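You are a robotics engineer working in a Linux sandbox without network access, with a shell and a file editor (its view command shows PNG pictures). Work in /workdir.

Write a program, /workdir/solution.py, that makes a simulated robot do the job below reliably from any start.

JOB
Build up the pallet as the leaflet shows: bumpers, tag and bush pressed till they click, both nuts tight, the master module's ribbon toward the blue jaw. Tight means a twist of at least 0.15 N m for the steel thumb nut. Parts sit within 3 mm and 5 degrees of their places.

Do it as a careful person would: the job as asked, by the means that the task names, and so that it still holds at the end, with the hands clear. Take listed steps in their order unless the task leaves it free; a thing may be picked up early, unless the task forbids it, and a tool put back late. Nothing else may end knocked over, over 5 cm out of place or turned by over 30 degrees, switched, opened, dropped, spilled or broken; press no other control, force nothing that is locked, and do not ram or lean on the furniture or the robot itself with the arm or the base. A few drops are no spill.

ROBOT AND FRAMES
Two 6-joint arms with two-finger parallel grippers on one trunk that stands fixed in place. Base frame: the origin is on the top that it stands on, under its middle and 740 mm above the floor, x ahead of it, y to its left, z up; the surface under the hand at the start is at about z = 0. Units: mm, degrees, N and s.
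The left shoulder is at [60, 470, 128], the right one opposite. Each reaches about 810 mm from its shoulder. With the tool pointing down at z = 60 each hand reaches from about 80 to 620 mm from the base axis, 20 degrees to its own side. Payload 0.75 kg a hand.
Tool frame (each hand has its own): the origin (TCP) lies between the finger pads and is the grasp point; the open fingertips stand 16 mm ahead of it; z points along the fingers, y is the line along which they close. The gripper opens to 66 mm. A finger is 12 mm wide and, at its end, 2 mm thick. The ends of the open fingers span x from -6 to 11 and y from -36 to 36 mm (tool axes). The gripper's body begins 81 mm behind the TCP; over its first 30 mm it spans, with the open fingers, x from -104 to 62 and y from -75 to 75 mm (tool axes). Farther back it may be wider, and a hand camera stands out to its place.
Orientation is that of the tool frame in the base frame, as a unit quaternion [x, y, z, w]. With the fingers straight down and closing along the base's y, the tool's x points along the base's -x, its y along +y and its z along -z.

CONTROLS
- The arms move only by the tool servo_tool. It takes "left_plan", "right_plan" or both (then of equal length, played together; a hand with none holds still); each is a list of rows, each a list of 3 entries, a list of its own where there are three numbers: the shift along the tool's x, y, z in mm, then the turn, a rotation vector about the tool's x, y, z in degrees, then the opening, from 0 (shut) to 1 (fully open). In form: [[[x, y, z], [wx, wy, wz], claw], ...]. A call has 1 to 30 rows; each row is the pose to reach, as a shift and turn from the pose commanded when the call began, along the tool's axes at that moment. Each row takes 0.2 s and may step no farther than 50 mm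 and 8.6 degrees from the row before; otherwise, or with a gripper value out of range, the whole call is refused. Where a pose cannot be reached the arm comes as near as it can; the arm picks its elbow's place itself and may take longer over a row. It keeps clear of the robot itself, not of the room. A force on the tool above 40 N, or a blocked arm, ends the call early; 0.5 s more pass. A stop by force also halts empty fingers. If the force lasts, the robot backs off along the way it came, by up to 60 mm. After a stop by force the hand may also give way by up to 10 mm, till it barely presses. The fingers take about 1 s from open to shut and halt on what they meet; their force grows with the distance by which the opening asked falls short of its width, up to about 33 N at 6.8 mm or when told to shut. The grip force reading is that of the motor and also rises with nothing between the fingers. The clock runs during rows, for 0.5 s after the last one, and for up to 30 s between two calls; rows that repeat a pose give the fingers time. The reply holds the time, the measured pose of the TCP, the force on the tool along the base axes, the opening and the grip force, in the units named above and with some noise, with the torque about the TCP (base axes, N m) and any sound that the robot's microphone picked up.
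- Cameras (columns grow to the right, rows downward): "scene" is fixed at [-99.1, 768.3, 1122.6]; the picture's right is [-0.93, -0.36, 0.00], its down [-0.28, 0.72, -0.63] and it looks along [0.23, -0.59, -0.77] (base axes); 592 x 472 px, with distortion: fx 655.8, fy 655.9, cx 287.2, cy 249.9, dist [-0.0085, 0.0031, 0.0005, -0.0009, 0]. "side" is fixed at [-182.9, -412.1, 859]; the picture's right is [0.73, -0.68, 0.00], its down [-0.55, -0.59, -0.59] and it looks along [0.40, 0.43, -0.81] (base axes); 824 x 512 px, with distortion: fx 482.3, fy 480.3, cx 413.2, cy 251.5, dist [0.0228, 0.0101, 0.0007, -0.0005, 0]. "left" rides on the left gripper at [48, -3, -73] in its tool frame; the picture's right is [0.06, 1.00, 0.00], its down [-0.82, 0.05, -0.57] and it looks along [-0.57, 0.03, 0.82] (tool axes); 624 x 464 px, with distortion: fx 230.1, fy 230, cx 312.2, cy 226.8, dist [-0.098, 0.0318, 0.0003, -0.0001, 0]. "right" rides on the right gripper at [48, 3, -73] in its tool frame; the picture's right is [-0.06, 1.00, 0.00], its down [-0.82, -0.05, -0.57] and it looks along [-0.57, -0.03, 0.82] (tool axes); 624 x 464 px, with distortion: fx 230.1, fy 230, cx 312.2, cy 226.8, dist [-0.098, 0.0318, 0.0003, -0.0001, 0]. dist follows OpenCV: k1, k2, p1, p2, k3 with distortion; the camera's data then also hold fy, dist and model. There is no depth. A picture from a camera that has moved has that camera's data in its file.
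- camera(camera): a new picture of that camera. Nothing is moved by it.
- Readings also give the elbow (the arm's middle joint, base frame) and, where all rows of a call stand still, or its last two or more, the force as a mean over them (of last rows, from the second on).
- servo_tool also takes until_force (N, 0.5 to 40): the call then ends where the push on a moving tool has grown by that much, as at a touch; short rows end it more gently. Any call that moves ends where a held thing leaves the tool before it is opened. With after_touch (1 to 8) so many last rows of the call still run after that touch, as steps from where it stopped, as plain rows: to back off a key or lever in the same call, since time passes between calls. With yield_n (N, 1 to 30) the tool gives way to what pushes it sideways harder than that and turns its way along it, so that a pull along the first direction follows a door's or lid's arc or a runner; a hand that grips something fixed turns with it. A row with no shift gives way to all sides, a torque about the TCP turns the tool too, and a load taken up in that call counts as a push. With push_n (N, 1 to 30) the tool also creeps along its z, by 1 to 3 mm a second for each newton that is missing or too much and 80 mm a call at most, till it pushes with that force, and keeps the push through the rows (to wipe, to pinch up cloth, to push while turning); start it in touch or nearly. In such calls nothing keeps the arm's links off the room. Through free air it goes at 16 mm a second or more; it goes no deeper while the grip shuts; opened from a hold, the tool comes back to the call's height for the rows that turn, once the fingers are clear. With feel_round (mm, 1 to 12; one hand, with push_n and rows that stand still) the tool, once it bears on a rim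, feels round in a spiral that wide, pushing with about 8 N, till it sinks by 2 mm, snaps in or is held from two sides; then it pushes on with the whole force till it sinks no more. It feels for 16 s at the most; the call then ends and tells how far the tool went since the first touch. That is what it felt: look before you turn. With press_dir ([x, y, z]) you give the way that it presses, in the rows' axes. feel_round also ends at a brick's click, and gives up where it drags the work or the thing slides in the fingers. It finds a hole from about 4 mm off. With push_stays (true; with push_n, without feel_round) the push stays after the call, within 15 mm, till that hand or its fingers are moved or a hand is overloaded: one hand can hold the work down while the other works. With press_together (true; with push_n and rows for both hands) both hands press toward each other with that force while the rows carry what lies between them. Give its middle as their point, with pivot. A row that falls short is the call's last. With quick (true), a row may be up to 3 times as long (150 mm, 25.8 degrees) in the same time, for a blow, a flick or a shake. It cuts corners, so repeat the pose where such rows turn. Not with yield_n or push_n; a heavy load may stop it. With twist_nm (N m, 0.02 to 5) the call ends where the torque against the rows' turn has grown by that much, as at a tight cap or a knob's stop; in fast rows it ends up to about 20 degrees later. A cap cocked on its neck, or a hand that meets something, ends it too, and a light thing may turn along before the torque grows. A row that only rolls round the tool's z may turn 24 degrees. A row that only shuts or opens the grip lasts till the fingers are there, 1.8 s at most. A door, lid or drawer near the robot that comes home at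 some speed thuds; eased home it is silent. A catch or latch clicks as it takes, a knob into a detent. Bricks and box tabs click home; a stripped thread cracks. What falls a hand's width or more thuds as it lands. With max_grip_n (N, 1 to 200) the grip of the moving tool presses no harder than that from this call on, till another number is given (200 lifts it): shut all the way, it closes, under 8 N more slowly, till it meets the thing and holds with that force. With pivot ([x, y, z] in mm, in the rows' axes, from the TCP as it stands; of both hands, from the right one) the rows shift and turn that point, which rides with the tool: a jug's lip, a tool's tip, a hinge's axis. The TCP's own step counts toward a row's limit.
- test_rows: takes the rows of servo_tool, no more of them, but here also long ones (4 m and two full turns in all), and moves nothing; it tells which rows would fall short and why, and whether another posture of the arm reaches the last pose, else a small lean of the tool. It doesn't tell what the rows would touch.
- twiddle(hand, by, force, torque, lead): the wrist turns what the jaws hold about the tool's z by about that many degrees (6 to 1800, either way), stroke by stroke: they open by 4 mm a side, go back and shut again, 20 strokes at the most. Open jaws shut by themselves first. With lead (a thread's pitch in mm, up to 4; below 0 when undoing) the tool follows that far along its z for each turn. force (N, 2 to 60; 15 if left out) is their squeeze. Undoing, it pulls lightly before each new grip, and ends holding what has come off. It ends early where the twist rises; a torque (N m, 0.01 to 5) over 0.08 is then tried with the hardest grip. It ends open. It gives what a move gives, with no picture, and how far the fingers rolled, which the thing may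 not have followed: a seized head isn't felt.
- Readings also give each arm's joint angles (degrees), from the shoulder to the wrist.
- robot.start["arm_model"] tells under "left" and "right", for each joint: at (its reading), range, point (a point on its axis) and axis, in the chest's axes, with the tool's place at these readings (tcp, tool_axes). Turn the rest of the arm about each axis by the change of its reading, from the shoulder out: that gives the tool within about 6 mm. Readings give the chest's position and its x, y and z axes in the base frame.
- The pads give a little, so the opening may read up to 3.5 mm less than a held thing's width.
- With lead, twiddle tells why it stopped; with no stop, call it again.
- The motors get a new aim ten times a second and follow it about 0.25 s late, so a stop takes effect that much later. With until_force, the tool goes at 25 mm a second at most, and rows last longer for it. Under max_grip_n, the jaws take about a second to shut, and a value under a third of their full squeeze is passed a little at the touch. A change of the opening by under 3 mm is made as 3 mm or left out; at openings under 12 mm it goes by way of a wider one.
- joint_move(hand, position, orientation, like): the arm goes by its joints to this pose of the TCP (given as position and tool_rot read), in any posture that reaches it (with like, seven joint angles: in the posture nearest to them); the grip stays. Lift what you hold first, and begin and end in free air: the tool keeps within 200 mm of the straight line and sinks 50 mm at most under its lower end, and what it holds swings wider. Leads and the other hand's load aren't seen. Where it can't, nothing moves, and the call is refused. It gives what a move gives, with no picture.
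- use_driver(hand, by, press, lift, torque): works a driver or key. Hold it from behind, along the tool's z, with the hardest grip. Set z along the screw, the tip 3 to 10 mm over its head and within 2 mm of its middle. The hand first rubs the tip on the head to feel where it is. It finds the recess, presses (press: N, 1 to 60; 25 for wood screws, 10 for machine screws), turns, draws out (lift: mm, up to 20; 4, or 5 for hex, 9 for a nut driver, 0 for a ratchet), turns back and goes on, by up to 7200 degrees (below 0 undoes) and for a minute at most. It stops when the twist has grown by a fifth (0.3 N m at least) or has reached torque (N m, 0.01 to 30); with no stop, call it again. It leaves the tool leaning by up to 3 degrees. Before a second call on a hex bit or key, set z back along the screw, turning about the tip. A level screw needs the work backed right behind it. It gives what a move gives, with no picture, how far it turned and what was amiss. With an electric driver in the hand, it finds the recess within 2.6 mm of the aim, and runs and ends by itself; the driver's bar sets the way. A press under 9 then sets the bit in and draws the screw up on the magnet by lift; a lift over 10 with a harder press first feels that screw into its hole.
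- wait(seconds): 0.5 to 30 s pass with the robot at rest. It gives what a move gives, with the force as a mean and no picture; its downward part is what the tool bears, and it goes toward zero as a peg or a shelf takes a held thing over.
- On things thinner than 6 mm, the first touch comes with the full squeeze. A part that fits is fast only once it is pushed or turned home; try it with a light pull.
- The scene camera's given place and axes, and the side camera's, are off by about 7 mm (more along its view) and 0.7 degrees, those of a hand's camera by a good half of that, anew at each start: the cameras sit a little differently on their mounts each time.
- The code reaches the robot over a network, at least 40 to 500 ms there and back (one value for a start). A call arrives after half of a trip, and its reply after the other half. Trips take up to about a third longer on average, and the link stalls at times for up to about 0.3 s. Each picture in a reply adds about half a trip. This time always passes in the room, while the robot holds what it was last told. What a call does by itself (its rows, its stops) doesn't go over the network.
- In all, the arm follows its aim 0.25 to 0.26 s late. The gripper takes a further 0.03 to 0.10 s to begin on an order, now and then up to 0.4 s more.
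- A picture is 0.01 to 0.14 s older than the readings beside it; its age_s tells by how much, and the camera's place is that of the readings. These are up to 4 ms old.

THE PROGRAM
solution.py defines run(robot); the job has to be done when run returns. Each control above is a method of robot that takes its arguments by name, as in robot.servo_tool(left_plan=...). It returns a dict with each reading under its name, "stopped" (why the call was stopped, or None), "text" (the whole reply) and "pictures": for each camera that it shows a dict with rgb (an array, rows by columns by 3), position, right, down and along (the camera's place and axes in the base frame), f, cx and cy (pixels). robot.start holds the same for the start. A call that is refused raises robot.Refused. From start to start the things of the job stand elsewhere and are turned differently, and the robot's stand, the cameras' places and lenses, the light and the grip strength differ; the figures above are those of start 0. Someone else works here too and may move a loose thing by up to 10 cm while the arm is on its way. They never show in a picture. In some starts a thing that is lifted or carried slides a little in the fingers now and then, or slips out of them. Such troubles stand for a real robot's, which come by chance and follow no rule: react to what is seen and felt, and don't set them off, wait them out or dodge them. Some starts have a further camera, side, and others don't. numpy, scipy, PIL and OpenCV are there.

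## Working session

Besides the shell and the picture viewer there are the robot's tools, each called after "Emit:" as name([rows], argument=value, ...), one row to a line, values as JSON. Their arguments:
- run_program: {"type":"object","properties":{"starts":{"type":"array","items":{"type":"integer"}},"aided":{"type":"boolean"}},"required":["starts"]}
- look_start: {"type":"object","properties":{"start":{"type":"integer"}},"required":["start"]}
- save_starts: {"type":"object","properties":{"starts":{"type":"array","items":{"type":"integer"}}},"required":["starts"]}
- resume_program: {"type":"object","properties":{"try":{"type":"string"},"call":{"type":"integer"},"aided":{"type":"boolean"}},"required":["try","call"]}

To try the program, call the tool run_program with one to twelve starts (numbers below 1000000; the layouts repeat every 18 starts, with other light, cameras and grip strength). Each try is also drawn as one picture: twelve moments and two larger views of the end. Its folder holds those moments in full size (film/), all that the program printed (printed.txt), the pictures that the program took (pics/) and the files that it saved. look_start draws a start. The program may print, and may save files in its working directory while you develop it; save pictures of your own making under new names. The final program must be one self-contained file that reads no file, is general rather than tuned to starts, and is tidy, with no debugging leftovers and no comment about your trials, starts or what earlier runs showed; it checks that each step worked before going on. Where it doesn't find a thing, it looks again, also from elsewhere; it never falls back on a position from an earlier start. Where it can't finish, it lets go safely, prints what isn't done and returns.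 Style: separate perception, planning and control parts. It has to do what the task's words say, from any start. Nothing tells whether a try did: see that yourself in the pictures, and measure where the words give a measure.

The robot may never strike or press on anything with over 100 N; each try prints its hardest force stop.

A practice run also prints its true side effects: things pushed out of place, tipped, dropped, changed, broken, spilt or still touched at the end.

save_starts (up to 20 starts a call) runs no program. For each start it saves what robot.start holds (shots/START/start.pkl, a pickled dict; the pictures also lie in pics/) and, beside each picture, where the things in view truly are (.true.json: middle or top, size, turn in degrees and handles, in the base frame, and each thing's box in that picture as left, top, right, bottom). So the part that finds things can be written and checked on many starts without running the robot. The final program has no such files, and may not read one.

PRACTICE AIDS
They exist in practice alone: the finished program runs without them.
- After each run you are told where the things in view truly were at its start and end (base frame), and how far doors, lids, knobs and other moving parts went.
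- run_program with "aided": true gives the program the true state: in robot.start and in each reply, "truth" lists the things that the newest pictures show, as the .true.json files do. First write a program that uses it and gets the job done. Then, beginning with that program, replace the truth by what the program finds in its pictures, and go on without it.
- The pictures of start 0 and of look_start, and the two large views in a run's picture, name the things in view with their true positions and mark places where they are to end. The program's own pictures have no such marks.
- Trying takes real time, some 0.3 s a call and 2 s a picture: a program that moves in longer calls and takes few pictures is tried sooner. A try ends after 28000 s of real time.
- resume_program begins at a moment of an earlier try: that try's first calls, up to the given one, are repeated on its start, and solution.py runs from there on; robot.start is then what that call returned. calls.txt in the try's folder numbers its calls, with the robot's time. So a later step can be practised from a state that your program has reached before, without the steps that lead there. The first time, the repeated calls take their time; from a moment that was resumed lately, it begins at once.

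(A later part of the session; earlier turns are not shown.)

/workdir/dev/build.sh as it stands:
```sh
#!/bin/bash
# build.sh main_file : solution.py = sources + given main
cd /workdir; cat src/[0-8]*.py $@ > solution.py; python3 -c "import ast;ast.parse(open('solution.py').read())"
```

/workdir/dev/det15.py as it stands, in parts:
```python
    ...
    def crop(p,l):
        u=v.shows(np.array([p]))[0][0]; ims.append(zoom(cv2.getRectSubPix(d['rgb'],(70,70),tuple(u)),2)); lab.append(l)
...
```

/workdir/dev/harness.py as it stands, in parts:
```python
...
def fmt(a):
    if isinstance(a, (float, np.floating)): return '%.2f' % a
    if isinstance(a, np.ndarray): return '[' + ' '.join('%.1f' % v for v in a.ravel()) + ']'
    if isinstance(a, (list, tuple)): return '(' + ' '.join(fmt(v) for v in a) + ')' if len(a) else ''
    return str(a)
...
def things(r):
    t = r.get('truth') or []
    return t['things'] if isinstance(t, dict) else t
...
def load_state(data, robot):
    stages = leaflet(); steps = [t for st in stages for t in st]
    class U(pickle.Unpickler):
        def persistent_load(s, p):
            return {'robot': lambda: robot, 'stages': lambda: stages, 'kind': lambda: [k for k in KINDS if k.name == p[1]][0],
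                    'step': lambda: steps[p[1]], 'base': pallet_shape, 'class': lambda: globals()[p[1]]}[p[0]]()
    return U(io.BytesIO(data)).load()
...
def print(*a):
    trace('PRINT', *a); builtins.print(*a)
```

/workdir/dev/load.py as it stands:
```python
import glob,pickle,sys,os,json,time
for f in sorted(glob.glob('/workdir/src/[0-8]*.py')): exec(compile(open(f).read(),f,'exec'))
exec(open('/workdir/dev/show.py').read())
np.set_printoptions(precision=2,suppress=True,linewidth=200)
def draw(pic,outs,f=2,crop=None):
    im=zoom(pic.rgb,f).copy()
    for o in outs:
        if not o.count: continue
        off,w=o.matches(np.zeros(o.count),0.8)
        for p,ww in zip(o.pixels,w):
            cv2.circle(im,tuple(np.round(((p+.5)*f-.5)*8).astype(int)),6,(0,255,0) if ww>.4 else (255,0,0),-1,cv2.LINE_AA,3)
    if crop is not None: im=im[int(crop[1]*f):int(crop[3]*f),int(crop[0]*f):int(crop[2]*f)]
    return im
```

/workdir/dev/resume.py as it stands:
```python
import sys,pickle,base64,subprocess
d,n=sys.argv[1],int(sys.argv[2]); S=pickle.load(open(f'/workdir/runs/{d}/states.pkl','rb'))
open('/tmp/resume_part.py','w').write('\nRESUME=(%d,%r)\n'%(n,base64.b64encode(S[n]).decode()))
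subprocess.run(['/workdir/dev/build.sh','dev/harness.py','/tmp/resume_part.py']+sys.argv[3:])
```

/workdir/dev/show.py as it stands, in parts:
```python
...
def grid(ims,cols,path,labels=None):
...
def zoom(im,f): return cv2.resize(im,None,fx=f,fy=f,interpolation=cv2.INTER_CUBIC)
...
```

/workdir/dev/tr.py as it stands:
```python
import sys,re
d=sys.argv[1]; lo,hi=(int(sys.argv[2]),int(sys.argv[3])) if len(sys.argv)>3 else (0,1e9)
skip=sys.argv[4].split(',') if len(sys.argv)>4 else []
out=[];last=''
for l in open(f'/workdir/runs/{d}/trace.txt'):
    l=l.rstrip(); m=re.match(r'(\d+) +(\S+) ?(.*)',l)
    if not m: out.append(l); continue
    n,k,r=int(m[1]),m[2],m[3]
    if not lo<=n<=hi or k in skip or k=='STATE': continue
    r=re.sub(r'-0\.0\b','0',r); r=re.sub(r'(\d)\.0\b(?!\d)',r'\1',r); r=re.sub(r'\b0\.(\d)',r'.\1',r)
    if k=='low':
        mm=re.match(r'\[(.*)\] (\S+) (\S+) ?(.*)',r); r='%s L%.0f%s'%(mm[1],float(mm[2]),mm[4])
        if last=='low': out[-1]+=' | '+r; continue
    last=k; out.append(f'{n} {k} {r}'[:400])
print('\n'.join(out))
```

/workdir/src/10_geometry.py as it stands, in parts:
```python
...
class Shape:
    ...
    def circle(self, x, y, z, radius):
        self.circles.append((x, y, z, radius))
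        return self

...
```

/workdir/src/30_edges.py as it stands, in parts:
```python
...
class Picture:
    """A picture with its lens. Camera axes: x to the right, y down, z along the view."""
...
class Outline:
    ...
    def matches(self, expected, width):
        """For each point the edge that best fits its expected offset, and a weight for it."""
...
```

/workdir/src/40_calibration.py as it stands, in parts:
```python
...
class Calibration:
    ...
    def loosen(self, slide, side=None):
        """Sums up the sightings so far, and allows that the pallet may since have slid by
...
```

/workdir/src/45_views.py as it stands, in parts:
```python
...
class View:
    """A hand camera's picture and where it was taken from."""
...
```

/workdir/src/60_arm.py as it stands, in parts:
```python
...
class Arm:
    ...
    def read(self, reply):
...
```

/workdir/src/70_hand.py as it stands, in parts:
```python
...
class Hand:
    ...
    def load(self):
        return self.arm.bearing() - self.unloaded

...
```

```bash
cd /workdir; python3 dev/tr.py 020_start3 0 9999 centre,REPLY | cut -c1-150;  python3 dev/resume.py 019_start2 394 dev/exp20.py
```

```text
569 stroke True 321.17 .08 24.80 [-2.3 4 -.7]
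573 pallet left .93 158 4.03
576 stroke True 321.64 .07 24.50 [-.1 .9 .5]
583 stroke True 321.10 .09 24.50 [-.7 .4 -1.7]
590 stroke True 321.03 .01 24.80 [-.7 .5 1.3]
597 stroke True 320.79 .02 24.50 [-.2 -.2 -.7]
605 stroke True 321.63 .03 24.10 [-.3 .4 .4]
618 stroke False 63.21 -.10 24.80 [.7 .5 -1.5] nut -113 plate -89 rel -24 z 42
629 load 0 -159.99 tq .15 lag 1.28 bear -2.40 w 24.50 [.1 .4 .9] nut -116 plate -89 rel -27 z 42
630 load 0 -157.01 tq .19 lag 1.30 bear -.96 w 24.50 [.1 .4 .9]
633 load 0 -154.70 tq .24 lag 1.99 bear -3.09 w 24.50 [.1 .4 .9] nut -121 plate -89 rel -32 z 42
634 load 0 -151.08 tq .25 lag 1.38 bear -1.88 w 24.50 [.2 .4 .9]
637 load 0 -148.79 tq .33 lag 2.08 bear -3.18 w 24.50 [.1 .4 .9] nut -126 plate -89 rel -37 z 42
638 load 0 -145.68 tq .36 lag 1.97 bear -3.18 w 24.50 [.3 .4 .9]
641 load 0 -143.18 tq .38 lag 2.47 bear -3.78 w 24.50 [.3 .4 .9] nut -132 plate -89 rel -43 z 42
647 nut -132 plate -89 rel -43 z 42
654 load 6 -159.18 tq .08 lag 1.04 bear 9.51 w 24.80 [.4 -.7 -.1] nut -132 plate -89 rel -43 z 42
655 load 6 -156.02 tq .03 lag .88 bear 3.20 w 24.50 [.3 -1.2 .1]
658 load 6 -153.40 tq .16 lag 1.26 bear 2.24 w 24.50 [.2 -1.7 .1] nut -132 plate -89 rel -43 z 42
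659 load 6 -150.92 tq .25 lag 1.78 bear 2.06 w 24.10 [.2 -1.7 .1]
662 load 6 -148.01 tq .32 lag 1.87 bear 4.57 w 24.10 [.4 -1.9 0] nut -133 plate -90 rel -43 z 42
663 load 6 -145.01 tq .29 lag 1.88 bear 4.88 w 24.10 [.4 -2 0]
666 load 6 -142.09 tq .33 lag 1.96 bear 2.10 w 24.50 [.4 -2.2 0] nut -134 plate -90 rel -44 z 42
672 nut -134 plate -90 rel -44 z 42
681 load 12 -159.60 tq .20 lag 1.33 bear 7.20 w 24.80 [.2 -.5 -1.5] nut -134 plate -90 rel -44 z 42
682 load 12 -156.88 tq .17 lag 1.62 bear 3.80 w 24.80 [.2 -.9 -1.5]
685 load 12 -153.26 tq .17 lag 1.00 bear -.71 w 24.50 [.2 -1.5 -1.5] nut -134 plate -90 rel -44 z 42
686 load 12 -150.41 tq .20 lag 1.14 bear .81 w 24.10 [.2 -1.6 -1.5]
689 load 12 -147.80 tq .21 lag 1.53 bear 1.35 w 24.10 [.2 -1.6 -1.6] nut -135 plate -90 rel -45 z 42
690 load 12 -144.80 tq .30 lag 1.53 bear .63 w 24.10 [.2 -1.6 -1.6]
693 load 12 -142.00 tq .33 lag 1.73 bear -.12 w 24.10 [.2 -1.8 -1.6] nut -136 plate -90 rel -46 z 42
699 nut -136 plate -90 rel -46 z 42
701 PRINT done 10
```

Emit:
resume_program(try="019_start2", call=394, aided=true)

```text
start 2: the program ran to its end; ended at 909 s after 152 calls; force stops 0; side effects: none; picture: runs/021_start2/film.png
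truly, at the start (base frame, mm): switch target middle [249.0, -205.0, 10.0], turned 6.0 degrees; spacer pillar middle [165.0, 294.0, 14.0], turned -68.0 degrees; spacer pillar middle [267.0, -369.0, 14.0], turned -84.0 degrees; nest plate middle [250.0, 253.0, 13.0], turned -68.0 degrees; nest insert middle [317.0, -213.0, 11.0], turned -84.0 degrees; jaw block middle [325.0, -282.0, 15.0], turned -84.0 degrees; master module middle [333.0, -349.0, 18.0], turned 96.0 degrees; lens sleeve middle [214.0, 174.0, 16.0], turned -68.0 degrees; corner bumper middle [105.0, 270.0, 11.0], turned -68.0 degrees; corner bumper middle [203.0, -377.0, 11.0], turned -84.0 degrees; corner bumper middle [127.0, 216.0, 11.0], turned -68.0 degrees; corner bumper middle [196.0, -319.0, 11.0], turned -84.0 degrees; steel thumb nut middle [188.0, 239.0, 12.0], turned -68.0 degrees; steel thumb nut middle [261.0, -310.0, 12.0], turned -84.0 degrees; data tag middle [150.0, 159.0, 11.0], turned -68.0 degrees; sleeve bush middle [189.0, -257.0, 11.0], turned -84.0 degrees
truly, at the end (base frame, mm): switch target middle [167.0, -72.0, 20.0], turned 90.0 degrees; spacer pillar middle [224.0, -105.0, 24.0], turned 33.0 degrees; spacer pillar middle [225.0, 11.0, 24.0], turned -83.0 degrees; nest plate middle [225.0, -47.0, 42.0], turned -90.0 degrees; nest insert middle [317.0, -213.0, 11.0], turned -84.0 degrees; jaw block middle [325.0, -282.0, 15.0], turned -84.0 degrees; master module middle [332.0, -349.0, 18.0], turned 96.0 degrees; lens sleeve middle [214.0, 174.0, 16.0], turned -68.0 degrees; corner bumper middle [159.0, 19.0, 21.0], turned -68.0 degrees; corner bumper middle [158.0, -113.0, 21.0], turned -145.0 degrees; corner bumper middle [291.0, 19.0, 21.0], turned -68.0 degrees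; corner bumper middle [290.0, -113.0, 21.0], turned -83.0 degrees; steel thumb nut middle [188.0, 238.0, 12.0], turned -68.0 degrees; steel thumb nut middle [225.0, 11.0, 49.0], turned -102.0 degrees; data tag middle [166.0, -21.0, 21.0], turned -69.0 degrees; sleeve bush middle [282.0, -47.0, 21.0], turned -80.0 degrees
done 10
```

```bash
cd /workdir; python3 dev/tr.py 021_start2 0 9999 centre,REPLY | cut -c1-150
```

```text
404 stroke True 320.59 .06 24.50 [0 .1 3.4]
412 stroke True 320.12 .01 24.80 [-.3 -.2 1.7]
419 stroke True 320.36 .04 24.10 [-.7 .5 .1]
430 stroke True 319.94 .03 24.10 [-.7 3.9 4.5]
439 stroke True 320.19 .07 24.50 [-.3 .1 1.9]
447 stroke True 320.08 .06 24.10 [-.4 -.3 1.6]
460 stroke False 79.65 -.13 24.80 [.1 -.5 1.6] nut -97 plate -90 rel -7 z 42
471 load 0 -160.20 tq .20 lag -2.15 bear .01 w 24.80 [0 .1 2.2] nut -97 plate -90 rel -7 z 42
472 load 0 -156.90 tq .13 lag -1.86 bear .22 w 24.80 [-.1 -.2 2.3]
475 load 0 -153.88 tq .06 lag -1.84 bear -.61 w 24.10 [.2 -.2 2.4] nut -97 plate -90 rel -7 z 42
476 load 0 -151.02 tq .11 lag -1.97 bear 1.63 w 24.10 [.3 0 2.4]
479 load 0 -148.38 tq .18 lag -2.33 bear .86 w 24.10 [.3 .1 2.5] nut -97 plate -90 rel -7 z 42
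480 load 0 -145.07 tq .17 lag -2.02 bear -1.70 w 24.10 [.2 0 2.5]
483 load 0 -143.09 tq .35 lag -3.04 bear -2.38 w 24.10 [.3 0 2.5] nut -99 plate -90 rel -9 z 42
489 nut -99 plate -90 rel -9 z 42
497 load 6 -158.72 tq .15 lag -1.85 bear 5.20 w 24.80 [.1 .2 -.1] nut -100 plate -90 rel -10 z 42
498 load 6 -156.09 tq .18 lag -2.23 bear 1.24 w 24.80 [.2 .3 -.2]
501 load 6 -152.59 tq .03 lag -1.72 bear 1.26 w 24.50 [.4 .4 -.1] nut -100 plate -90 rel -10 z 42
502 load 6 -149.78 tq .11 lag -1.91 bear -.66 w 24.10 [.9 .6 -.1]
505 load 6 -147.04 tq .19 lag -2.17 bear 2.71 w 24.10 [.9 .6 -.2] nut -100 plate -90 rel -10 z 42
506 load 6 -144.28 tq .19 lag -2.42 bear 1.03 w 24.10 [.8 .5 -.3]
509 load 6 -141.40 tq .30 lag -2.53 bear 1.48 w 24.10 [.8 .5 -.3] nut -101 plate -90 rel -11 z 42
515 nut -101 plate -90 rel -11 z 42
525 load 12 -158.23 tq .12 lag -1.67 bear 8.45 w 24.80 [.4 -.3 .3] nut -101 plate -90 rel -11 z 42
526 load 12 -155.48 tq .17 lag -1.93 bear 4.53 w 24.80 [.8 .2 .3]
529 load 12 -151.73 tq .01 lag -1.17 bear 5.12 w 24.50 [1.7 .4 .2] nut -102 plate -90 rel -12 z 42
530 load 12 -149.32 tq .11 lag -1.76 bear .22 w 24.10 [2 .6 .2]
533 load 12 -146.49 tq .18 lag -1.93 bear 1.02 w 24.10 [2.1 .6 .2] nut -102 plate -90 rel -12 z 42
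534 load 12 -143.63 tq .22 lag -2.07 bear 4.10 w 24.10 [2.2 .6 .1]
537 load 12 -140.90 tq .28 lag -2.34 bear 1.53 w 24.10 [2.2 .5 .1] nut -102 plate -90 rel -12 z 42
543 nut -102 plate -90 rel -12 z 42
546 PRINT done 10
```

```bash
cd /workdir; grep -h "REPLY" runs/019*/trace.txt runs/02[01]*/trace.txt | grep -o "'heard': [^}]*" | sort | uniq -c
cat > dev/peek.py <<'E'
import sys
exec(open('/workdir/dev/load.py').read())
# peek.py out cols zoom crop(x0,y0,x1,y1) run:call ...
ims=[];lab=[]; x0,y0,x1,y1=map(int,sys.argv[3].split(','))
for a in sys.argv[4:]:
    d,ns=a.split(':')
    for n in ns.split(','):
        f=glob.glob(f'/workdir/runs/{d}/pics/{int(n):03d}_*.png')[0]; ims.append(zoom(cv2.imread(f)[y0:y1,x0:x1,::-1].copy(),float(sys.argv[2]))); lab.append(d[-4:]+':'+n)
grid(ims,int(sys.argv[1]),'/tmp/a.png',lab)
E
python3 dev/tr.py 019_start3 925 956;  python3 dev/tr.py 019_start1 1100 1200 | tail -32 | cut -c1-330; python3 dev/peek.py 3 2.4 200,60,420,300 019_start0:409,411 019_start3:544,547,560,644
```

```text
      2 'heard': 'pop'
925 host .94 63 [-1 -1 0 0 0 .1]
925 at seat ((.44 108 [-.2 -1 .9 .4 1.7 2.9]) (.47 122 [.7 -1 8.2 -.8 4.7 -.6]))
925 TRUTH [-1.1 2.5] (52.00 79.00) 0 -88.00
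925 ===== left lens sleeve at (0, 58) [307.7 356 .9] 8.45
928 again lens sleeve .91 47 [1 -3.1 .8 0 .5 0]
930 again lens sleeve .86 66 [-.1 .1 .8 0 .2 0]
931 low -.1 1.1 2.4 -.1 L0 | -.3 .7 -.1 -.2 L0
933 closed 13.70 [.7 .6 .9 -.1 .3 .2]
937 held (.71 .73) 52 [-.3 .1 2 .2 -.5 0]
937 host .49 78 [.1 -.4 0 0 0 0]
940 held (.51 .63) 48 [-1.9 .5 -.3 .2 11.3 0]
940 host .59 57 [0 -.6 -.1 0 0 0]
940 low -1.8 -.4 4.6 .1 L0 | -1 .8 2.5 .3 L0 | .3 0 1.5 .2 L4 | .1 -.1 1.3 -.3 L6 | .1 -.1 1.3 -.2 L7 | 0 -.2 1.2 -.2 L8 | 0 -.2 14.2 -.2 L8 | -.2 -.2 14.1 -.2 L6
950 host .56 65 [.1 -.3 0 0 0 0]
950 at seat ((.44 29 [0 -2.2 -.6 3.5 .1 0]) (.63 34 [1.7 -3.6 10.5 6.8 -1.7 0]))
950 TRUTH [-.1 2.2] (17.00 40.00) 0 -105.00
950 PRINT Trying again: the lens sleeve at (0, 58) doesn't sit in its place
950 ===== left lens sleeve at (0, 58) [327.5 100.1 27.5] 13.21
953 again lens sleeve .62 42 [.9 -.6 3.2 .1 -1.8 0]
955 again lens sleeve .54 58 [.7 -2.4 -.7 -.9 -.2 0]
955 found 
955 PRINT Trying again: the lens sleeve isn't where it was seen
1137 found 
1140 found 
1142 found 
1144 found 
1146 found 
1148 found 
1150 found 
1152 found 
1154 found 
1157 found 
1159 found 
1161 found 
1163 found 
1165 found 
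1167 found 
1167 PRINT Trying again: no lens sleeve is to be seen
1169 found 
1172 found 
1174 found 
1176 found 
1178 found 
1180 found 
1182 found 
1184 found 
1186 found 
1189 found 
1191 found 
1193 found 
1195 found 
1197 found 
1199 found 
1199 PRINT Trying again: no lens sleeve is to be seenTraceback (most recent call last):
  File "/workdir/dev/peek.py", line 8, in <module>
    f=glob.glob(f'/workdir/runs/{d}/pics/{int(n):03d}_*.png')[0]; ims.append(zoom(cv2.imread(f)[y0:y1,x0:x1,::-1].copy(),float(sys.argv[2]))); lab.append(d[-4:]+':'+n)
      ~~~~~~~~~~~~~~~~~~~~~~~~~~~~~~~~~~~~~~~~~~~~~~~~~~~~~~~^^^
IndexError: list index out of range
```

```bash
cd /workdir; grep -B3 -A3 "'pop'" runs/019*/trace.txt | cut -c1-170;  grep -n "held\|at seat\|again" runs/019_start3/trace.txt | awk -F'[: ]' '$2>538 && $2<562' | cut -c1-60; grep "sleeve" runs/019_start1/trace.txt | grep "lens" | head -8
```

```text
runs/019_start0/trace.txt-86   low [-0.0 -0.1 6.0 0.1] 15.12 17.52 
runs/019_start0/trace.txt-87   low [0.0 -0.1 6.0 0.1] 17.30 18.97 
runs/019_start0/trace.txt-88   low [-0.0 -0.2 6.0 0.1] 17.54 19.32 
runs/019_start0/trace.txt:90 REPLY servo_tool {'heard': 'pop'}
runs/019_start0/trace.txt-92 at seat ((0.91 88 [0.3 0.0 1.3 -0.1 -0.6 0.0]) (0.93 88 [0.4 -0.0 1.5 -0.1 -0.6 -0.0]))
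runs/019_start0/trace.txt-92 TRUTH [-1.4 2.0] (15.00 29.00) 0 -72.00
runs/019_start0/trace.txt-92 STATE
--
runs/019_start3/trace.txt-114   low [0.1 0.5 7.2 0.0] 9.36 2.17 
runs/019_start3/trace.txt-115   low [0.1 0.5 6.9 0.0] 10.38 5.84 
runs/019_start3/trace.txt-116   low [-0.1 0.4 6.3 0.0] 15.73 9.03 (snap)
runs/019_start3/trace.txt:118 REPLY servo_tool {'heard': 'pop'}
runs/019_start3/trace.txt-120 at seat ((0.88 84 [0.1 -0.1 0.8 -0.7 0.2 0.0]) (0.89 84 [0.1 -0.2 1.0 -0.7 0.2 0.0]))
runs/019_start3/trace.txt-120 TRUTH [1.6 1.4] (15.00 29.00) 0 -85.00
runs/019_start3/trace.txt-120 STATE
380:541 again steel thumb nut 0.70 75 [-0.9 -1.0 -5.7 0.0 1.
381:543 again steel thumb nut 0.59 111 [-0.3 0.5 0.9 1.1 -0.
385:549 held (0.58 0.63) 115 [-0.8 0.3 0.2 -0.2 0.1 -0.0]
386:552 held (0.61 0.59) 117 [-1.3 0.4 0.7 0.0 0.6 0.0]
391:560 at seat ((0.64 99 [-0.6 -0.5 7.3 -0.9 -0.5 0.0]) (0.
1018 ===== left lens sleeve at (0, 58) [287.7 286.3 1.2] 8.37
1021 again lens sleeve 0.91 44 [-1.6 8.4 1.2 -0.2 0.2 0.0]
1023 again lens sleeve 0.87 65 [0.4 0.2 0.6 0.2 0.3 0.0]
1044 PRINT Trying again: the lens sleeve doesn't lie right in the fingers
1044 ===== left lens sleeve at (0, 58) [287.2 285.5 2.9] 7.59
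1046 again lens sleeve 0.90 44 [-0.2 0.2 -0.8 0.0 0.2 -0.0]
1048 again lens sleeve 0.86 65 [0.1 -0.2 0.6 0.2 0.2 0.0]
1066 PRINT Trying again: the lens sleeve at (0, 58) doesn't sit in its place
```

```bash
cd /workdir; python3 dev/tr.py 019_start0 70 92 | cut -c1-600; python3 - <<'E'
import pickle,numpy as np
np.set_printoptions(precision=1,suppress=True)
for d,lo,hi,side in (('019_start0',80,91,'left'),('019_start3',113,119,'left'),('019_start3',113,119,'right')):
    for e in pickle.load(open(f'/workdir/runs/{d}/log.pkl','rb')):
        if lo<=e['n']<=hi and side+'_plan' in e['args']:
            r=e['reply']; p=e['args'][side+'_plan']; print(e['n'],r['time'],np.array(p[-1][0]),round(p[-1][2],2),r[side+'_position'],r[side+'_wrist_force'],r[side+'_gripper_width'],r.get('heard'))
E
python3 dev/peek.py 3 2.4 200,60,420,300 019_start0:409,411 019_start3:543,549,560,649
```

```text
70 low -.3 .5 -.7 -.2 L-1
71 closed 22.30 [-.8 1.5 2.3 -.2 -.1 0]
74 held (.85 .86) 90 [-1.4 .1 2.8 .6 .6 0]
77 held (.88 .88) 93 [-1.5 0 3 .3 .5 0]
77 low 1.5 .5 8.1 .3 L-0 | 0 .1 6.2 0 L-0 | -.4 .1 3.2 0 L1 | -.3 -.7 1.4 -.3 L2 | .2 -.5 1 -.3 L2 | .4 -.1 -1.9 -.2 L-0 | .4 -.1 9.1 -.2 L-0 | .3 .4 7.1 -.1 L4 | .5 -.1 6.8 -.1 L13 | 0 -.1 5.9 .1 L16 | 0 -.1 6 .1 L15 | 0 -.1 6 .1 L17 | 0 -.2 6 .1 L18
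90 REPLY servo_tool {'heard': 'pop'}
92 at seat ((.91 88 [.3 0 1.3 -.1 -.6 0]) (.93 88 [.4 0 1.5 -.1 -.6 0]))
92 TRUTH [-1.4 2] (15.00 29.00) 0 -72.00
80 150.4 [-0.3 -0.6  2.4] 0.0 [343.2, 76.8, 39.6] [2.2, -1.1, 4.9] 22.3 None
81 151.2 [-3.1 -1.3  1.7] 0.0 [343.7, 77.0, 39.2] [-0.8, 0.7, 4.9] 22.3 None
82 152.0 [-0.5  0.3  1.6] 0.0 [344.0, 77.4, 36.3] [0.4, 0.6, 2.4] 22.3 None
83 152.8 [-0.2  0.1  4. ] 0.0 [343.9, 77.8, 34.4] [1.3, -1.9, 6.8] 22.3 None
84 153.7 [ 0.1 -0.2  4. ] 0.0 [344.1, 77.4, 34.1] [1.5, -1.7, 15.7] 22.3 None
85 154.7 [-0.1  0.3  2.7] 0.0 [343.6, 77.5, 33.2] [2.1, -1.5, 19.7] 22.3 None
86 155.5 [-0.2 -0.   0.7] 0.0 [343.6, 77.6, 33.2] [2.4, -1.7, 18.4] 22.3 None
87 156.3 [-0.2 -0.1  1.4] 0.0 [343.6, 77.6, 33.2] [1.4, -0.2, 20.2] 22.3 None
88 157.1 [-0.1  0.   0.3] 0.0 [343.6, 77.5, 33.2] [0.4, 0.5, 20.2] 22.3 None
89 157.9 [  4.3  -2.7 -23.9] 0.0 [343.2, 77.8, 33.7] [-5.3, 5.0, -6.1] 22.3 snap
90 158.9 [0. 0. 0.] 0.53 [343.8, 77.6, 34.4] [0.8, -1.1, -0.5] 35.3 pop
91 160.6 [  4.7   0.5 -46.5] 0.53 [344.1, 76.9, 68.1] [-0.5, 1.3, -5.1] 35.3 None
113 242.7 [-0.4 -0.7  4. ] 0.0 [340.6, 35.7, 32.4] [5.3, 11.0, 7.7] 22.3 None
114 243.8 [-0.4 -0.7  4. ] 0.0 [340.6, 35.6, 32.3] [5.2, 11.5, 8.4] 22.3 None
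115 245.1 [-0.4 -0.8  3.9] 0.0 [340.5, 35.5, 32.0] [5.3, 10.1, 9.2] 22.3 None
116 246.3 [-0.4 -0.7  3.8] 0.0 [340.3, 35.3, 31.4] [2.9, 8.0, 14.0] 22.3 snap
117 247.4 [  2.5   2.4 -15.1] 0.0 [340.1, 34.9, 31.5] [2.0, 2.7, -3.5] 22.3 None
118 248.7 [0. 0. 0.] 0.53 [340.2, 35.1, 31.9] [-3.5, -4.8, -2.6] 35.3 pop
119 250.7 [  1.3   5.5 -50.5] 0.53 [340.0, 34.9, 69.3] [3.0, 3.8, -2.8] 35.3 NoneTraceback (most recent call last):
  File "/workdir/dev/peek.py", line 8, in <module>
    f=glob.glob(f'/workdir/runs/{d}/pics/{int(n):03d}_*.png')[0]; ims.append(zoom(cv2.imread(f)[y0:y1,x0:x1,::-1].copy(),float(sys.argv[2]))); lab.append(d[-4:]+':'+n)
      ~~~~~~~~~~~~~~~~~~~~~~~~~~~~~~~~~~~~~~~~~~~~~~~~~~~~~~~^^^
IndexError: list index out of range
```

View /tmp/a.png

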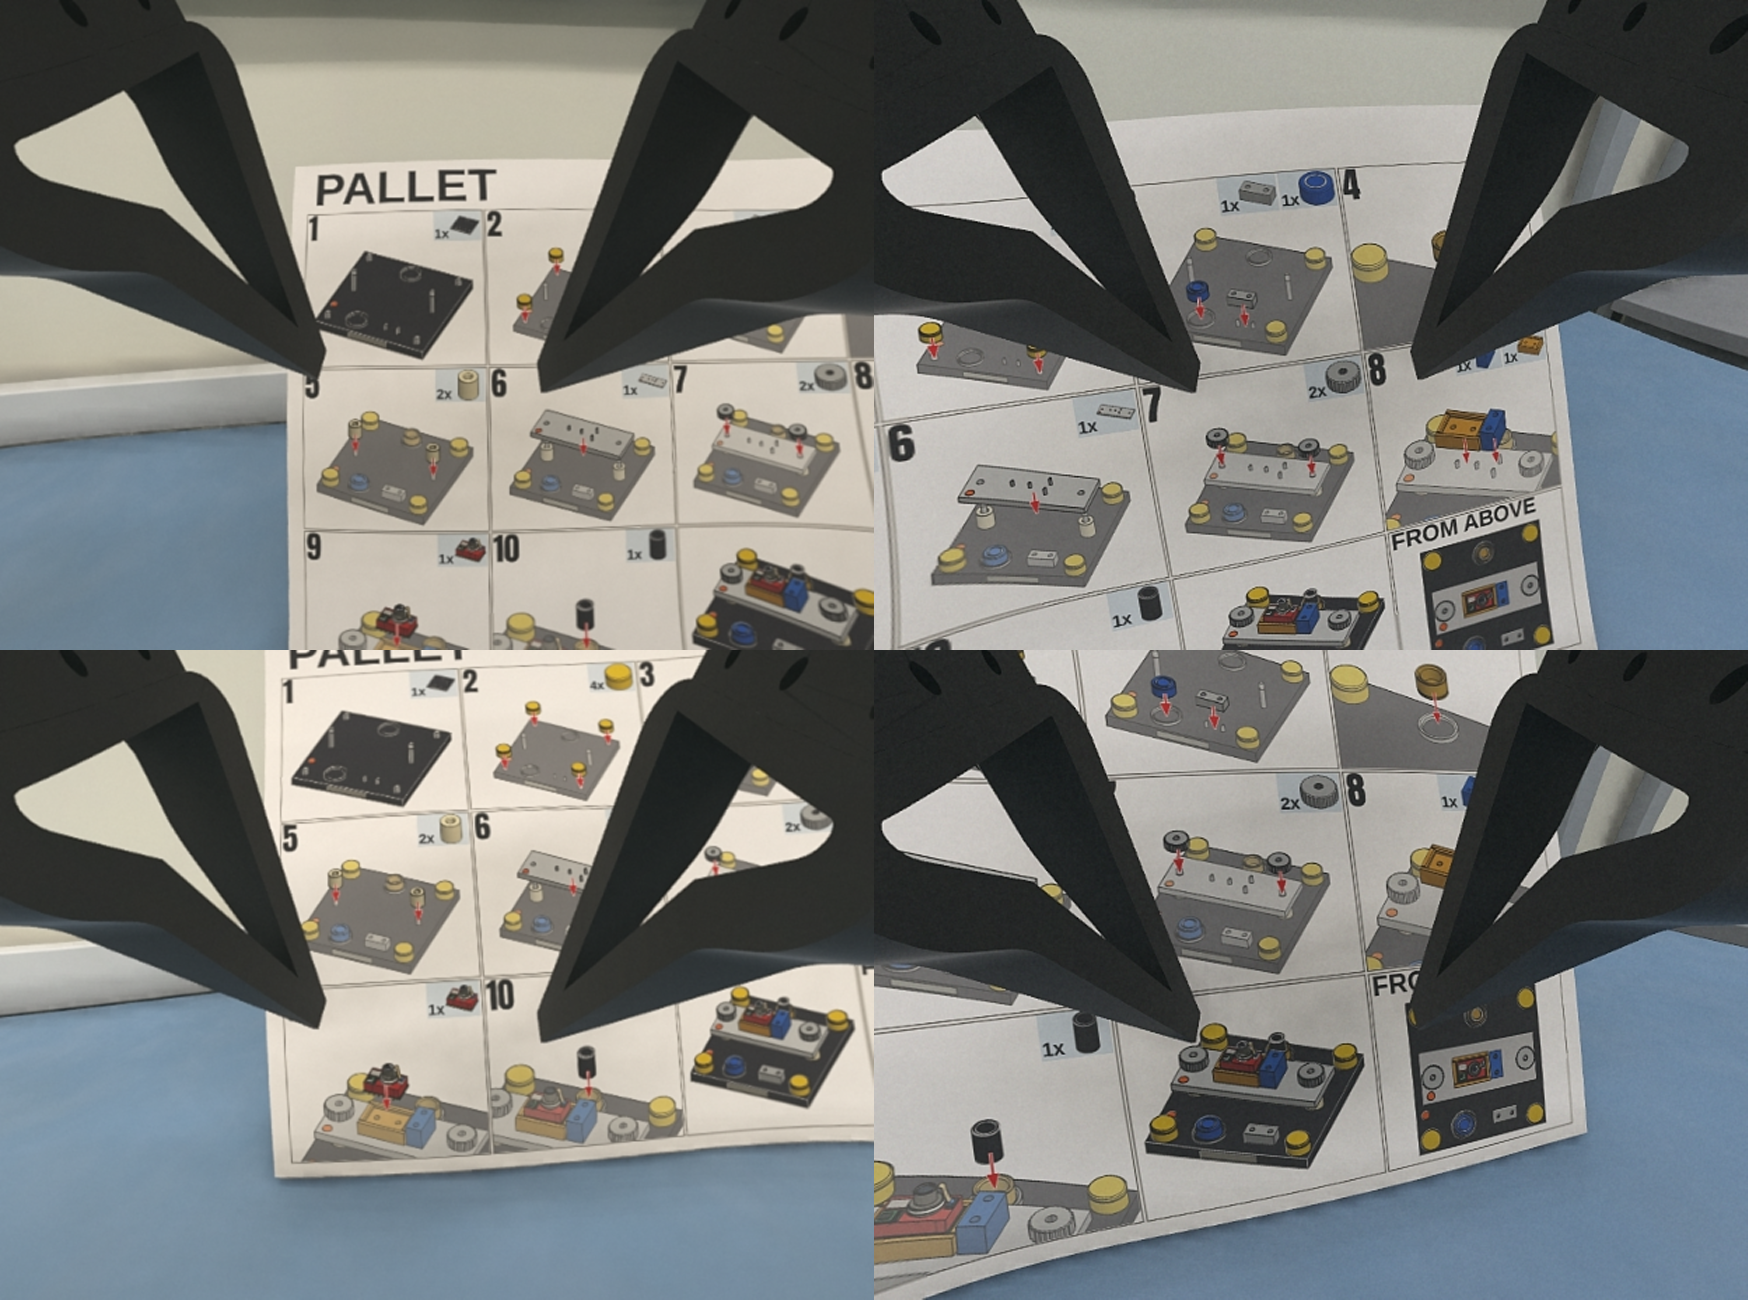

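```bash
cd /workdir; ls runs/019_start3/pics/*.png | wc -l; ls runs/019_start3/pics/*.png | sed 's/.*\///' | tr '\n' ' ' | cut -c1-1500; grep -c camera runs/019_start3/calls.txt; du -sh runs; df -h . | tail -1
```

```text
304
000_left.png 000_right.png 000_scene.png 000_side.png 004_left.png 006_left.png 009_left.png 013_left.png 017_left.png 020_left.png 023_left.png 027_right.png 030_right.png 033_right.png 037_right.png 040_right.png 043_right.png 046_right.png 051_left.png 053_left.png 064_left.png 068_left.png 080_left.png 083_left.png 085_left.png 093_left.png 097_left.png 1000_left.png 1003_left.png 1013_left.png 1016_left.png 1018_left.png 1021_left.png 1024_left.png 1026_left.png 1028_left.png 1030_left.png 1032_left.png 1034_left.png 1036_left.png 1038_left.png 1041_right.png 1043_right.png 1045_right.png 1047_right.png 1049_right.png 1051_right.png 1053_right.png 1056_left.png 1058_left.png 1060_left.png 1062_left.png 1064_left.png 1066_left.png 1068_left.png 1070_left.png 1074_right.png 1076_right.png 1078_right.png 1080_right.png 1082_right.png 1084_right.png 1086_right.png 1089_left.png 108_left.png 1091_left.png 1093_left.png 1095_left.png 1097_left.png 1099_left.png 1101_left.png 1103_left.png 1106_right.png 1108_right.png 110_left.png 1110_right.png 1112_right.png 1114_right.png 1116_right.png 1118_right.png 1121_left.png 1123_left.png 1125_left.png 1127_left.png 1129_left.png 1132_left.png 1134_left.png 1136_left.png 1139_right.png 1141_right.png 1143_right.png 1145_right.png 1147_right.png 1149_right.png 114_right.png 1151_right.png 1154_left.png 1156_left.png 1158_left.png 1160_left.png 1162_left.png 1164_left.png 1166_left.png 1168_left.png 116_right.png 1171_right.png 1173_ri
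300
1.3G	runs
/dev/vda        252G  2.8G   79G   4% /
```

```bash
cd /workdir; cat > dev/load.py <<'E'
import glob,pickle,sys,os,json,time
for f in sorted(glob.glob('/workdir/src/[0-8]*.py')): exec(compile(open(f).read(),f,'exec'))
exec(open('/workdir/dev/show.py').read())
exec(open('/workdir/dev/harness.py').read().split('import builtins')[0])
import copy
def trace(*a):
    if VERBOSE: print(' '.join(fmt(v) for v in a))
VERBOSE=False
np.set_printoptions(precision=2,suppress=True,linewidth=200)
def draw(pic,outs,f=2,crop=None):
    im=zoom(pic.rgb,f).copy()
    for o in outs:
        if o is None or not o.count: continue
        off,w=o.matches(np.zeros(o.count),0.8)
        for p,ww in zip(o.pixels,w):
            cv2.circle(im,tuple(np.round(((p+.5)*f-.5)*8).astype(int)),7,(0,255,0) if ww>.4 else (255,0,0),-1,cv2.LINE_AA,3)
    if crop is not None: im=im[int(crop[1]*f):int(crop[3]*f),int(crop[0]*f):int(crop[2]*f)]
    return im
class Run:
    def __init__(s,d):
        s.d=d; p='/workdir/runs/'+d
        s.log=pickle.load(open(p+'/log.pkl','rb')); s.states=pickle.load(open(p+'/states.pkl','rb'))
        cams=[e for e in s.log if e['call']=='camera']
        fs=sorted([f for f in glob.glob(p+'/pics/*.png') if not os.path.basename(f).startswith('000_')],key=lambda f:int(os.path.basename(f).split('_')[0]))[-len(cams):]
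        s.cam={e['n']:(e,f) for e,f in zip(cams,fs)}
        s.lines=[(int(l.split()[0]),l.rstrip()) for l in open(p+'/trace.txt') if l[0].isdigit()]
    def rgb(s,n): return cv2.imread(s.cam[n][1])[:,:,::-1].copy()
    def builder(s,n):
        ks=[k for k in s.states if k<n] or [min(s.states)]
        return load_state(zlib.decompress(s.states[max(ks)]),None)
    def view(s,n,b=None,after=False):
        """view, builder; calibration values as before (or after) that picture"""
        e=s.cam[n][0]; b=b or s.builder(n); b.calibration.values=e['cal'].copy()
        if after:
            nxt=[k for k in s.cam if k>n]
            if nxt: b.calibration.values=s.cam[min(nxt)][0]['cal'].copy()
        b.calibration.loosen(0)
        return View(Picture(dict(e['reply']['pictures'][e['side']],rgb=s.rgb(n))),b.calibration,e['side'],e['angles'],e['width']),b
    def truth(s,n): return things(s.cam[n][0]['reply'])
E
cat > dev/peek.py <<'E'
exec(open('/workdir/dev/load.py').read())
ims=[];lab=[]; x0,y0,x1,y1=map(int,sys.argv[3].split(','))
for a in sys.argv[4:]:
    d,ns=a.split(':'); R=Run(d)
    for n in ns.split(','):
        n=min(R.cam,key=lambda k:abs(k-int(n))); ims.append(zoom(R.rgb(n)[y0:y1,x0:x1].copy(),float(sys.argv[2]))); lab.append(d[-4:]+':'+str(n))
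grid(ims,int(sys.argv[1]),'/tmp/a.png',lab)
E
python3 dev/peek.py 4 3.2 250,110,375,250 019_start0:409,411 019_start3:543,549,560,649,930,937,940,950,953,925
```

```text
(no output)
```

View /tmp/a.png

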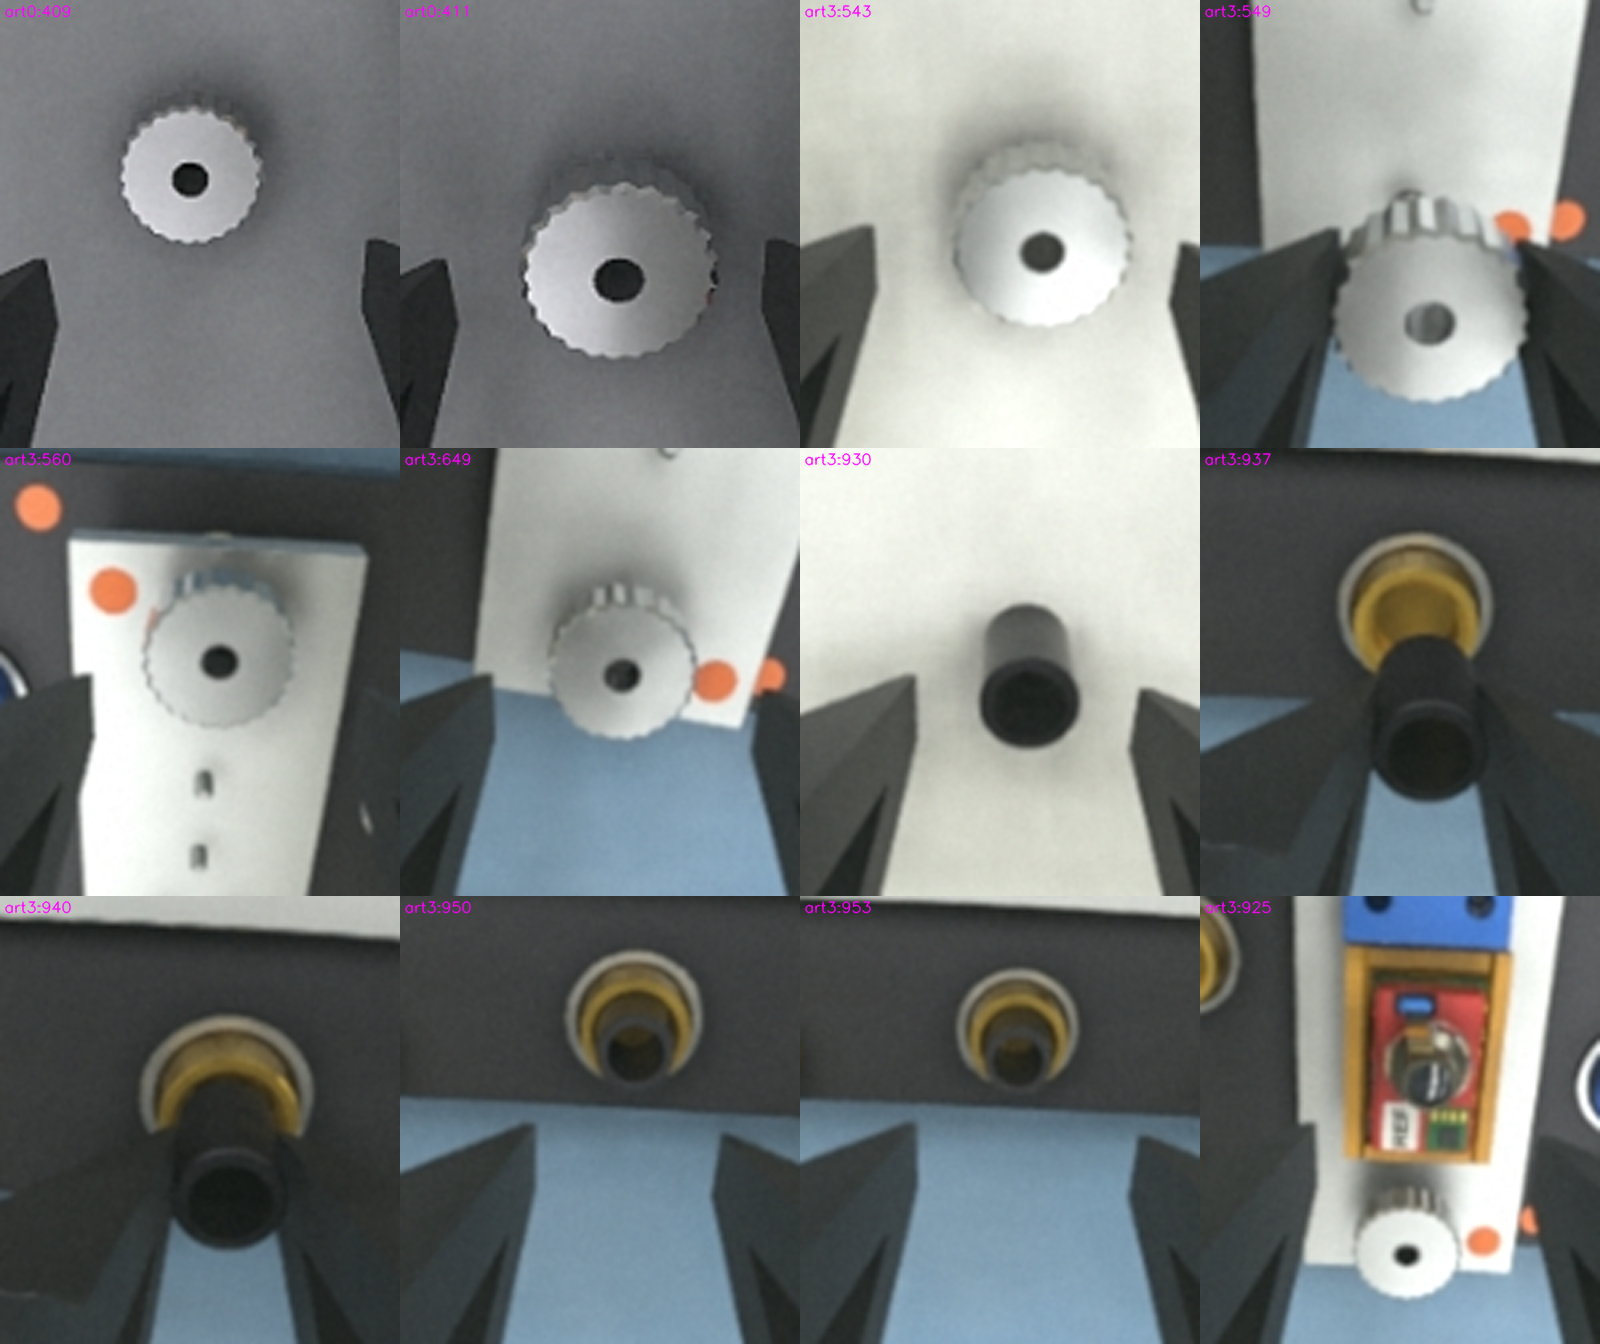

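```bash
cd /workdir; python3 dev/tr.py 019_start3 786 925 again,found | grep -v "^[0-9]* closed" | cut -c1-420; echo; python3 dev/tr.py 019_start1 1018 1070 again,found,host| cut -c1-420; python3 dev/tr.py 019_start3 0 9999 again,found,host | grep -A26 "===== .* sleeve bush" | head -16 | cut -c1-300
```

```text
786 ===== left nest insert at (-11.75, 0) [149.7 72.7 .3] 9.20
795 low .7 -.2 1.4 .3 L0 | .3 1 -.6 .3 L1
802 held (.80 .80) 160 [-.6 .1 .1 0 .1 -.2]
802 host .98 96 [-.4 -.5 -.1 0 0 .1]
805 held (.88 .88) 160 [-.7 .1 .2 -.2 .3 -.1]
805 host .94 141 [-.4 -.5 .1 0 0 .1]
805 low .9 1.4 6.7 -.1 L0 | -.6 1.1 4.8 -.2 L-1 | -.5 .8 2.7 -.2 L0 | .6 -1.5 1.7 .3 L2 | .7 -1.6 1.6 .2 L9 | .7 -1.6 1.6 .1 L7 | .5 -1.3 1.7 -.1 L4 | -.9 1 -1.5 -.1 L0 | -.9 1 9.5 -.1 L0 | -.9 .8 7.7 -.2 L-0 | -.9 .9 5.5 -.2 L6 | -.9 .9 5.5 -.1 L7
819 host .97 183 [-.3 -.5 -.1 0 0 .2]
819 at seat ((.95 101 [-.8 -.4 -.3 .7 .2 -.3]) (.66 123 [0 -.1 1.7 2.1 6.8 -.6]))
819 TRUTH [-.7 2.3] (42.00 55.00) 0 -89.00
819 ===== right (relay [158 48]) [313.1 -172.8 2.8] 21.98
825 low -.8 1.3 3.4 -.2 L0 | -.1 .7 .8 -.4 L1 | .3 -.5 -1.9 .1 L1
832 held (.70 .70) 170 [-.8 0 2.6 0 .1 -.3]
833 low -.8 -.3 25 .1 L0 | .4 -.4 22.4 .2 L0 | .6 -.4 18.8 -.1 L-2 | .4 -.3 16.1 -.1 L-1 | .5 .2 14.6 -.1 L4
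840 ===== left jaw block at (19.25, 0) [158.5 48.2 -.4] 12.44
848 low .1 -.8 2.3 0 L0 | .2 .2 -.1 .1 L-1
854 held (.76 .78) 130 [.4 .2 -1 .3 -.9 .1]
854 host .97 123 [-.2 -.4 .1 0 0 .1]
857 held (.75 .75) 106 [.5 .2 -1.1 .2 -1.1 -.1]
857 host .98 125 [-.2 -.5 0 0 0 .2]
857 low -.9 .5 6.8 .2 L-0 | .3 .1 4.3 .1 L-1 | 1 -.3 2.9 .1 L0 | -.8 .2 -.5 .1 L0 | -.8 .2 10.5 .1 L0 | -.6 -.7 8.7 -.1 L1 | -.2 0 5.8 -.1 L0 | 0 -.3 5.1 -.1 L9 | .1 -.4 5.1 -.1 L10
868 host .98 150 [-.4 -.5 0 0 0 .1]
868 at seat ((.92 78 [.1 .5 -1 0 .5 .1]) (.92 78 [.1 .7 -1.2 .7 .6 .3]))
868 TRUTH [.5 2.2] (42.00 63.00) 0 -88.00
868 ===== right (relay [158 48]) [319.6 -239.2 3.3] 22.37
874 low 1.9 -.8 3.1 -.2 L0 | 1 -.3 .8 0 L0 | -.9 .2 -1.5 .2 L0
882 held (.53 .56) 171 [-1 .6 -1.6 1.1 .5 0]
883 low 1.6 .7 25.1 0 L0 | .9 2.2 24.6 .2 L1 | -.7 -1.4 18 .2 L-0 | -.9 -1.5 17.6 .1 L2 | -.4 -1 16.9 -.1 L1 | .1 .7 16.9 -.1 L2 | .3 .9 16.9 -.1 L4
892 ===== left master module at (-11.75, 0) [158.3 48.9 1.9] 10.33
901 low .2 .2 2.3 -.1 L0 | .2 .4 -.4 -.1 L0
908 held (.62 .62) 152 [-.8 .2 -.4 -.4 .9 .1]
908 host .95 25 [-1.1 -1 0 0 0 0]
911 held (.60 .60) 152 [-.9 .3 -.6 -.3 .7 0]
911 host .94 29 [-1.1 -.8 0 0 0 -.5]
911 low .2 1.5 5.5 .1 L0 | -1.4 .9 4.2 -.1 L-1 | -.3 -.1 3.6 -.4 L-0 | .7 .6 2.6 .1 L1 | 1.6 -.8 1 .1 L1 | 1.6 -1 .7 .1 L6 | 1.6 -1.3 .5 .1 L8 | 1.4 -1.3 .6 -.1 L5 | 0 -.7 .6 -.2 L5 | -.3 -.3 .6 -.2 L6 | -.3 -.3 6.3 -.2 L6 | -.4 .1 6.2 .2 L6
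925 host .94 63 [-1 -1 0 0 0 .1]
925 at seat ((.44 108 [-.2 -1 .9 .4 1.7 2.9]) (.47 122 [.7 -1 8.2 -.8 4.7 -.6]))
925 TRUTH [-1.1 2.5] (52.00 79.00) 0 -88.00
925 ===== left lens sleeve at (0, 58) [307.7 356 .9] 8.45

1018 at seat ((.50 103 [.2 -.5 .1 .8 .7 3.2]) (.44 112 [.6 0 1.6 2.9 2.2 3.2]))
1018 TRUTH [1.1 1.4] (52.00 79.00) 0 -90.00
1018 ===== left lens sleeve at (0, 58) [287.7 286.3 1.2] 8.37
1024 low -.2 1.4 2.2 0 L0 | -.6 -.1 -.6 -.1 L-1
1026 closed 13.80 [1.3 -1 1.3 -.1 .1 .1]
1030 held (.67 .72) 51 [1 -.1 .8 -.8 2.6 0]
1033 held (.41 .43) 47 [1.3 .1 -1 -.2 6.6 0]
1037 held (.84 .84) 52 [.9 -.1 1.4 -.6 1.1 0]
1038 low .1 .8 22.9 -.3 L0 | 0 -.2 21.1 -.3 L-0 | -.5 -.9 18.1 -.2 L0 | -.5 -.9 16.7 .3 L5
1044 PRINT Trying again: the lens sleeve doesn't lie right in the fingers
1044 ===== left lens sleeve at (0, 58) [287.2 285.5 2.9] 7.59
1049 low .4 1.1 2.6 .4 L0 | -.5 .4 -1 0 L-0
1051 closed 13.80 [.7 -.1 1.6 -.2 0 .1]
1055 held (.64 .72) 45 [1.5 .1 -2.7 -.3 8.1 0]
1058 held (.60 .51) 46 [1.5 .2 -2.8 0 8.4 0]
1058 low -.2 .5 6.4 .1 L-0 | -.1 .6 3.7 .1 L1 | -.1 .6 .3 .2 L1 | -.1 .6 13.3 .2 L1 | .3 .2 12.8 .1 L5 | .6 -.2 12.8 -.1 L8
1066 at seat ((.34 32 [.5 -2.8 -1.7 4.4 .5 0]) (.56 34 [1.7 -3.6 10.3 13.4 -3.8 0]))
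1066 TRUTH [6.6 3] (20.00 49.00) 48 -87.00
1066 PRINT Trying again: the lens sleeve at (0, 58) doesn't sit in its place
1066 ===== left lens sleeve at (0, 58) [329.7 132.3 27.3] 13.44
288 ===== left sleeve bush at (0, 58) [158.1 47.6 -.8] 9.22
295 low 1.7 1.2 2.1 .3 L0 | .8 .6 .3 .1 L-1
297 closed 20.90 [.1 1 1.6 -.2 .1 .1]
301 held (.62 .62) 133 [.2 .1 2.3 -.4 -3.1 0]
304 held (.60 .60) 136 [.1 0 2.8 -.8 -3.4 0]
304 low -.8 .4 7.3 -.2 L-0 | -1.4 .9 3.8 .2 L0 | -1.3 .8 3.7 .2 L6 | .6 0 2.5 -.2 L4 | .7 -.1 2.5 -.2 L11 | .7 -.3 2.4 0 L12
314 held (.62 .62) 135 [-.1 0 3 -.4 -3.2 0]
314 low .1 1.5 6 0 L0 | -.1 .2 3.5 .2 L0 | -.2 .2 2.8 .1 L6 | -.2 .2 2.8 0 L9 | -.2 .1 2.8 0 L7
323 held (.60 .60) 137 [-.1 0 3.1 -.4 -3.3 0]
323 low -.7 1.3 5.1 0 L0 | -.7 .4 2.9 .1 L3 | -.6 .4 2.9 0 L6 | -.5 .3 2.9 -.1 L8 | -.4 .1 2.9 -.1 L7
332 held (.61 .61) 136 [-.1 -.1 3 -.7 -3.1 0]
332 low -.7 2.5 5.8 .5 L0 | -1.9 1.3 4.3 .3 L1 | -.6 -.5 4.2 0 L-0 | -.2 -.4 3.9 -.1 L2 | 1.3 .5 2.8 -.1 L5 | 1.4 .1 2.8 .1 L11 | 1.4 .1 2.7 .1 L10 | 1.4 0 2.7 .2 L8
344 held (.63 .62) 137 [0 0 3 -.7 -3.5 0]
344 low -.7 1.3 4.5 -.1 L0 | -.5 1.2 4.3 -.1 L6 | -.1 -.4 2.8 -.1 L2 | .3 -.9 2.7 .2 L6 | .3 -1 2.7 .2 L9
353 held (.61 .61) 136 [-.2 .1 3.1 -.2 -3.1 0]
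353 low 0 1.2 6.7 0 L-0 | -.1 .9 3.1 -.1 L1 | -.1 .9 2.9 -.1 L7 | -.1 .9 2.8 -.1 L9 | 0 .8 2.9 0 L6
```

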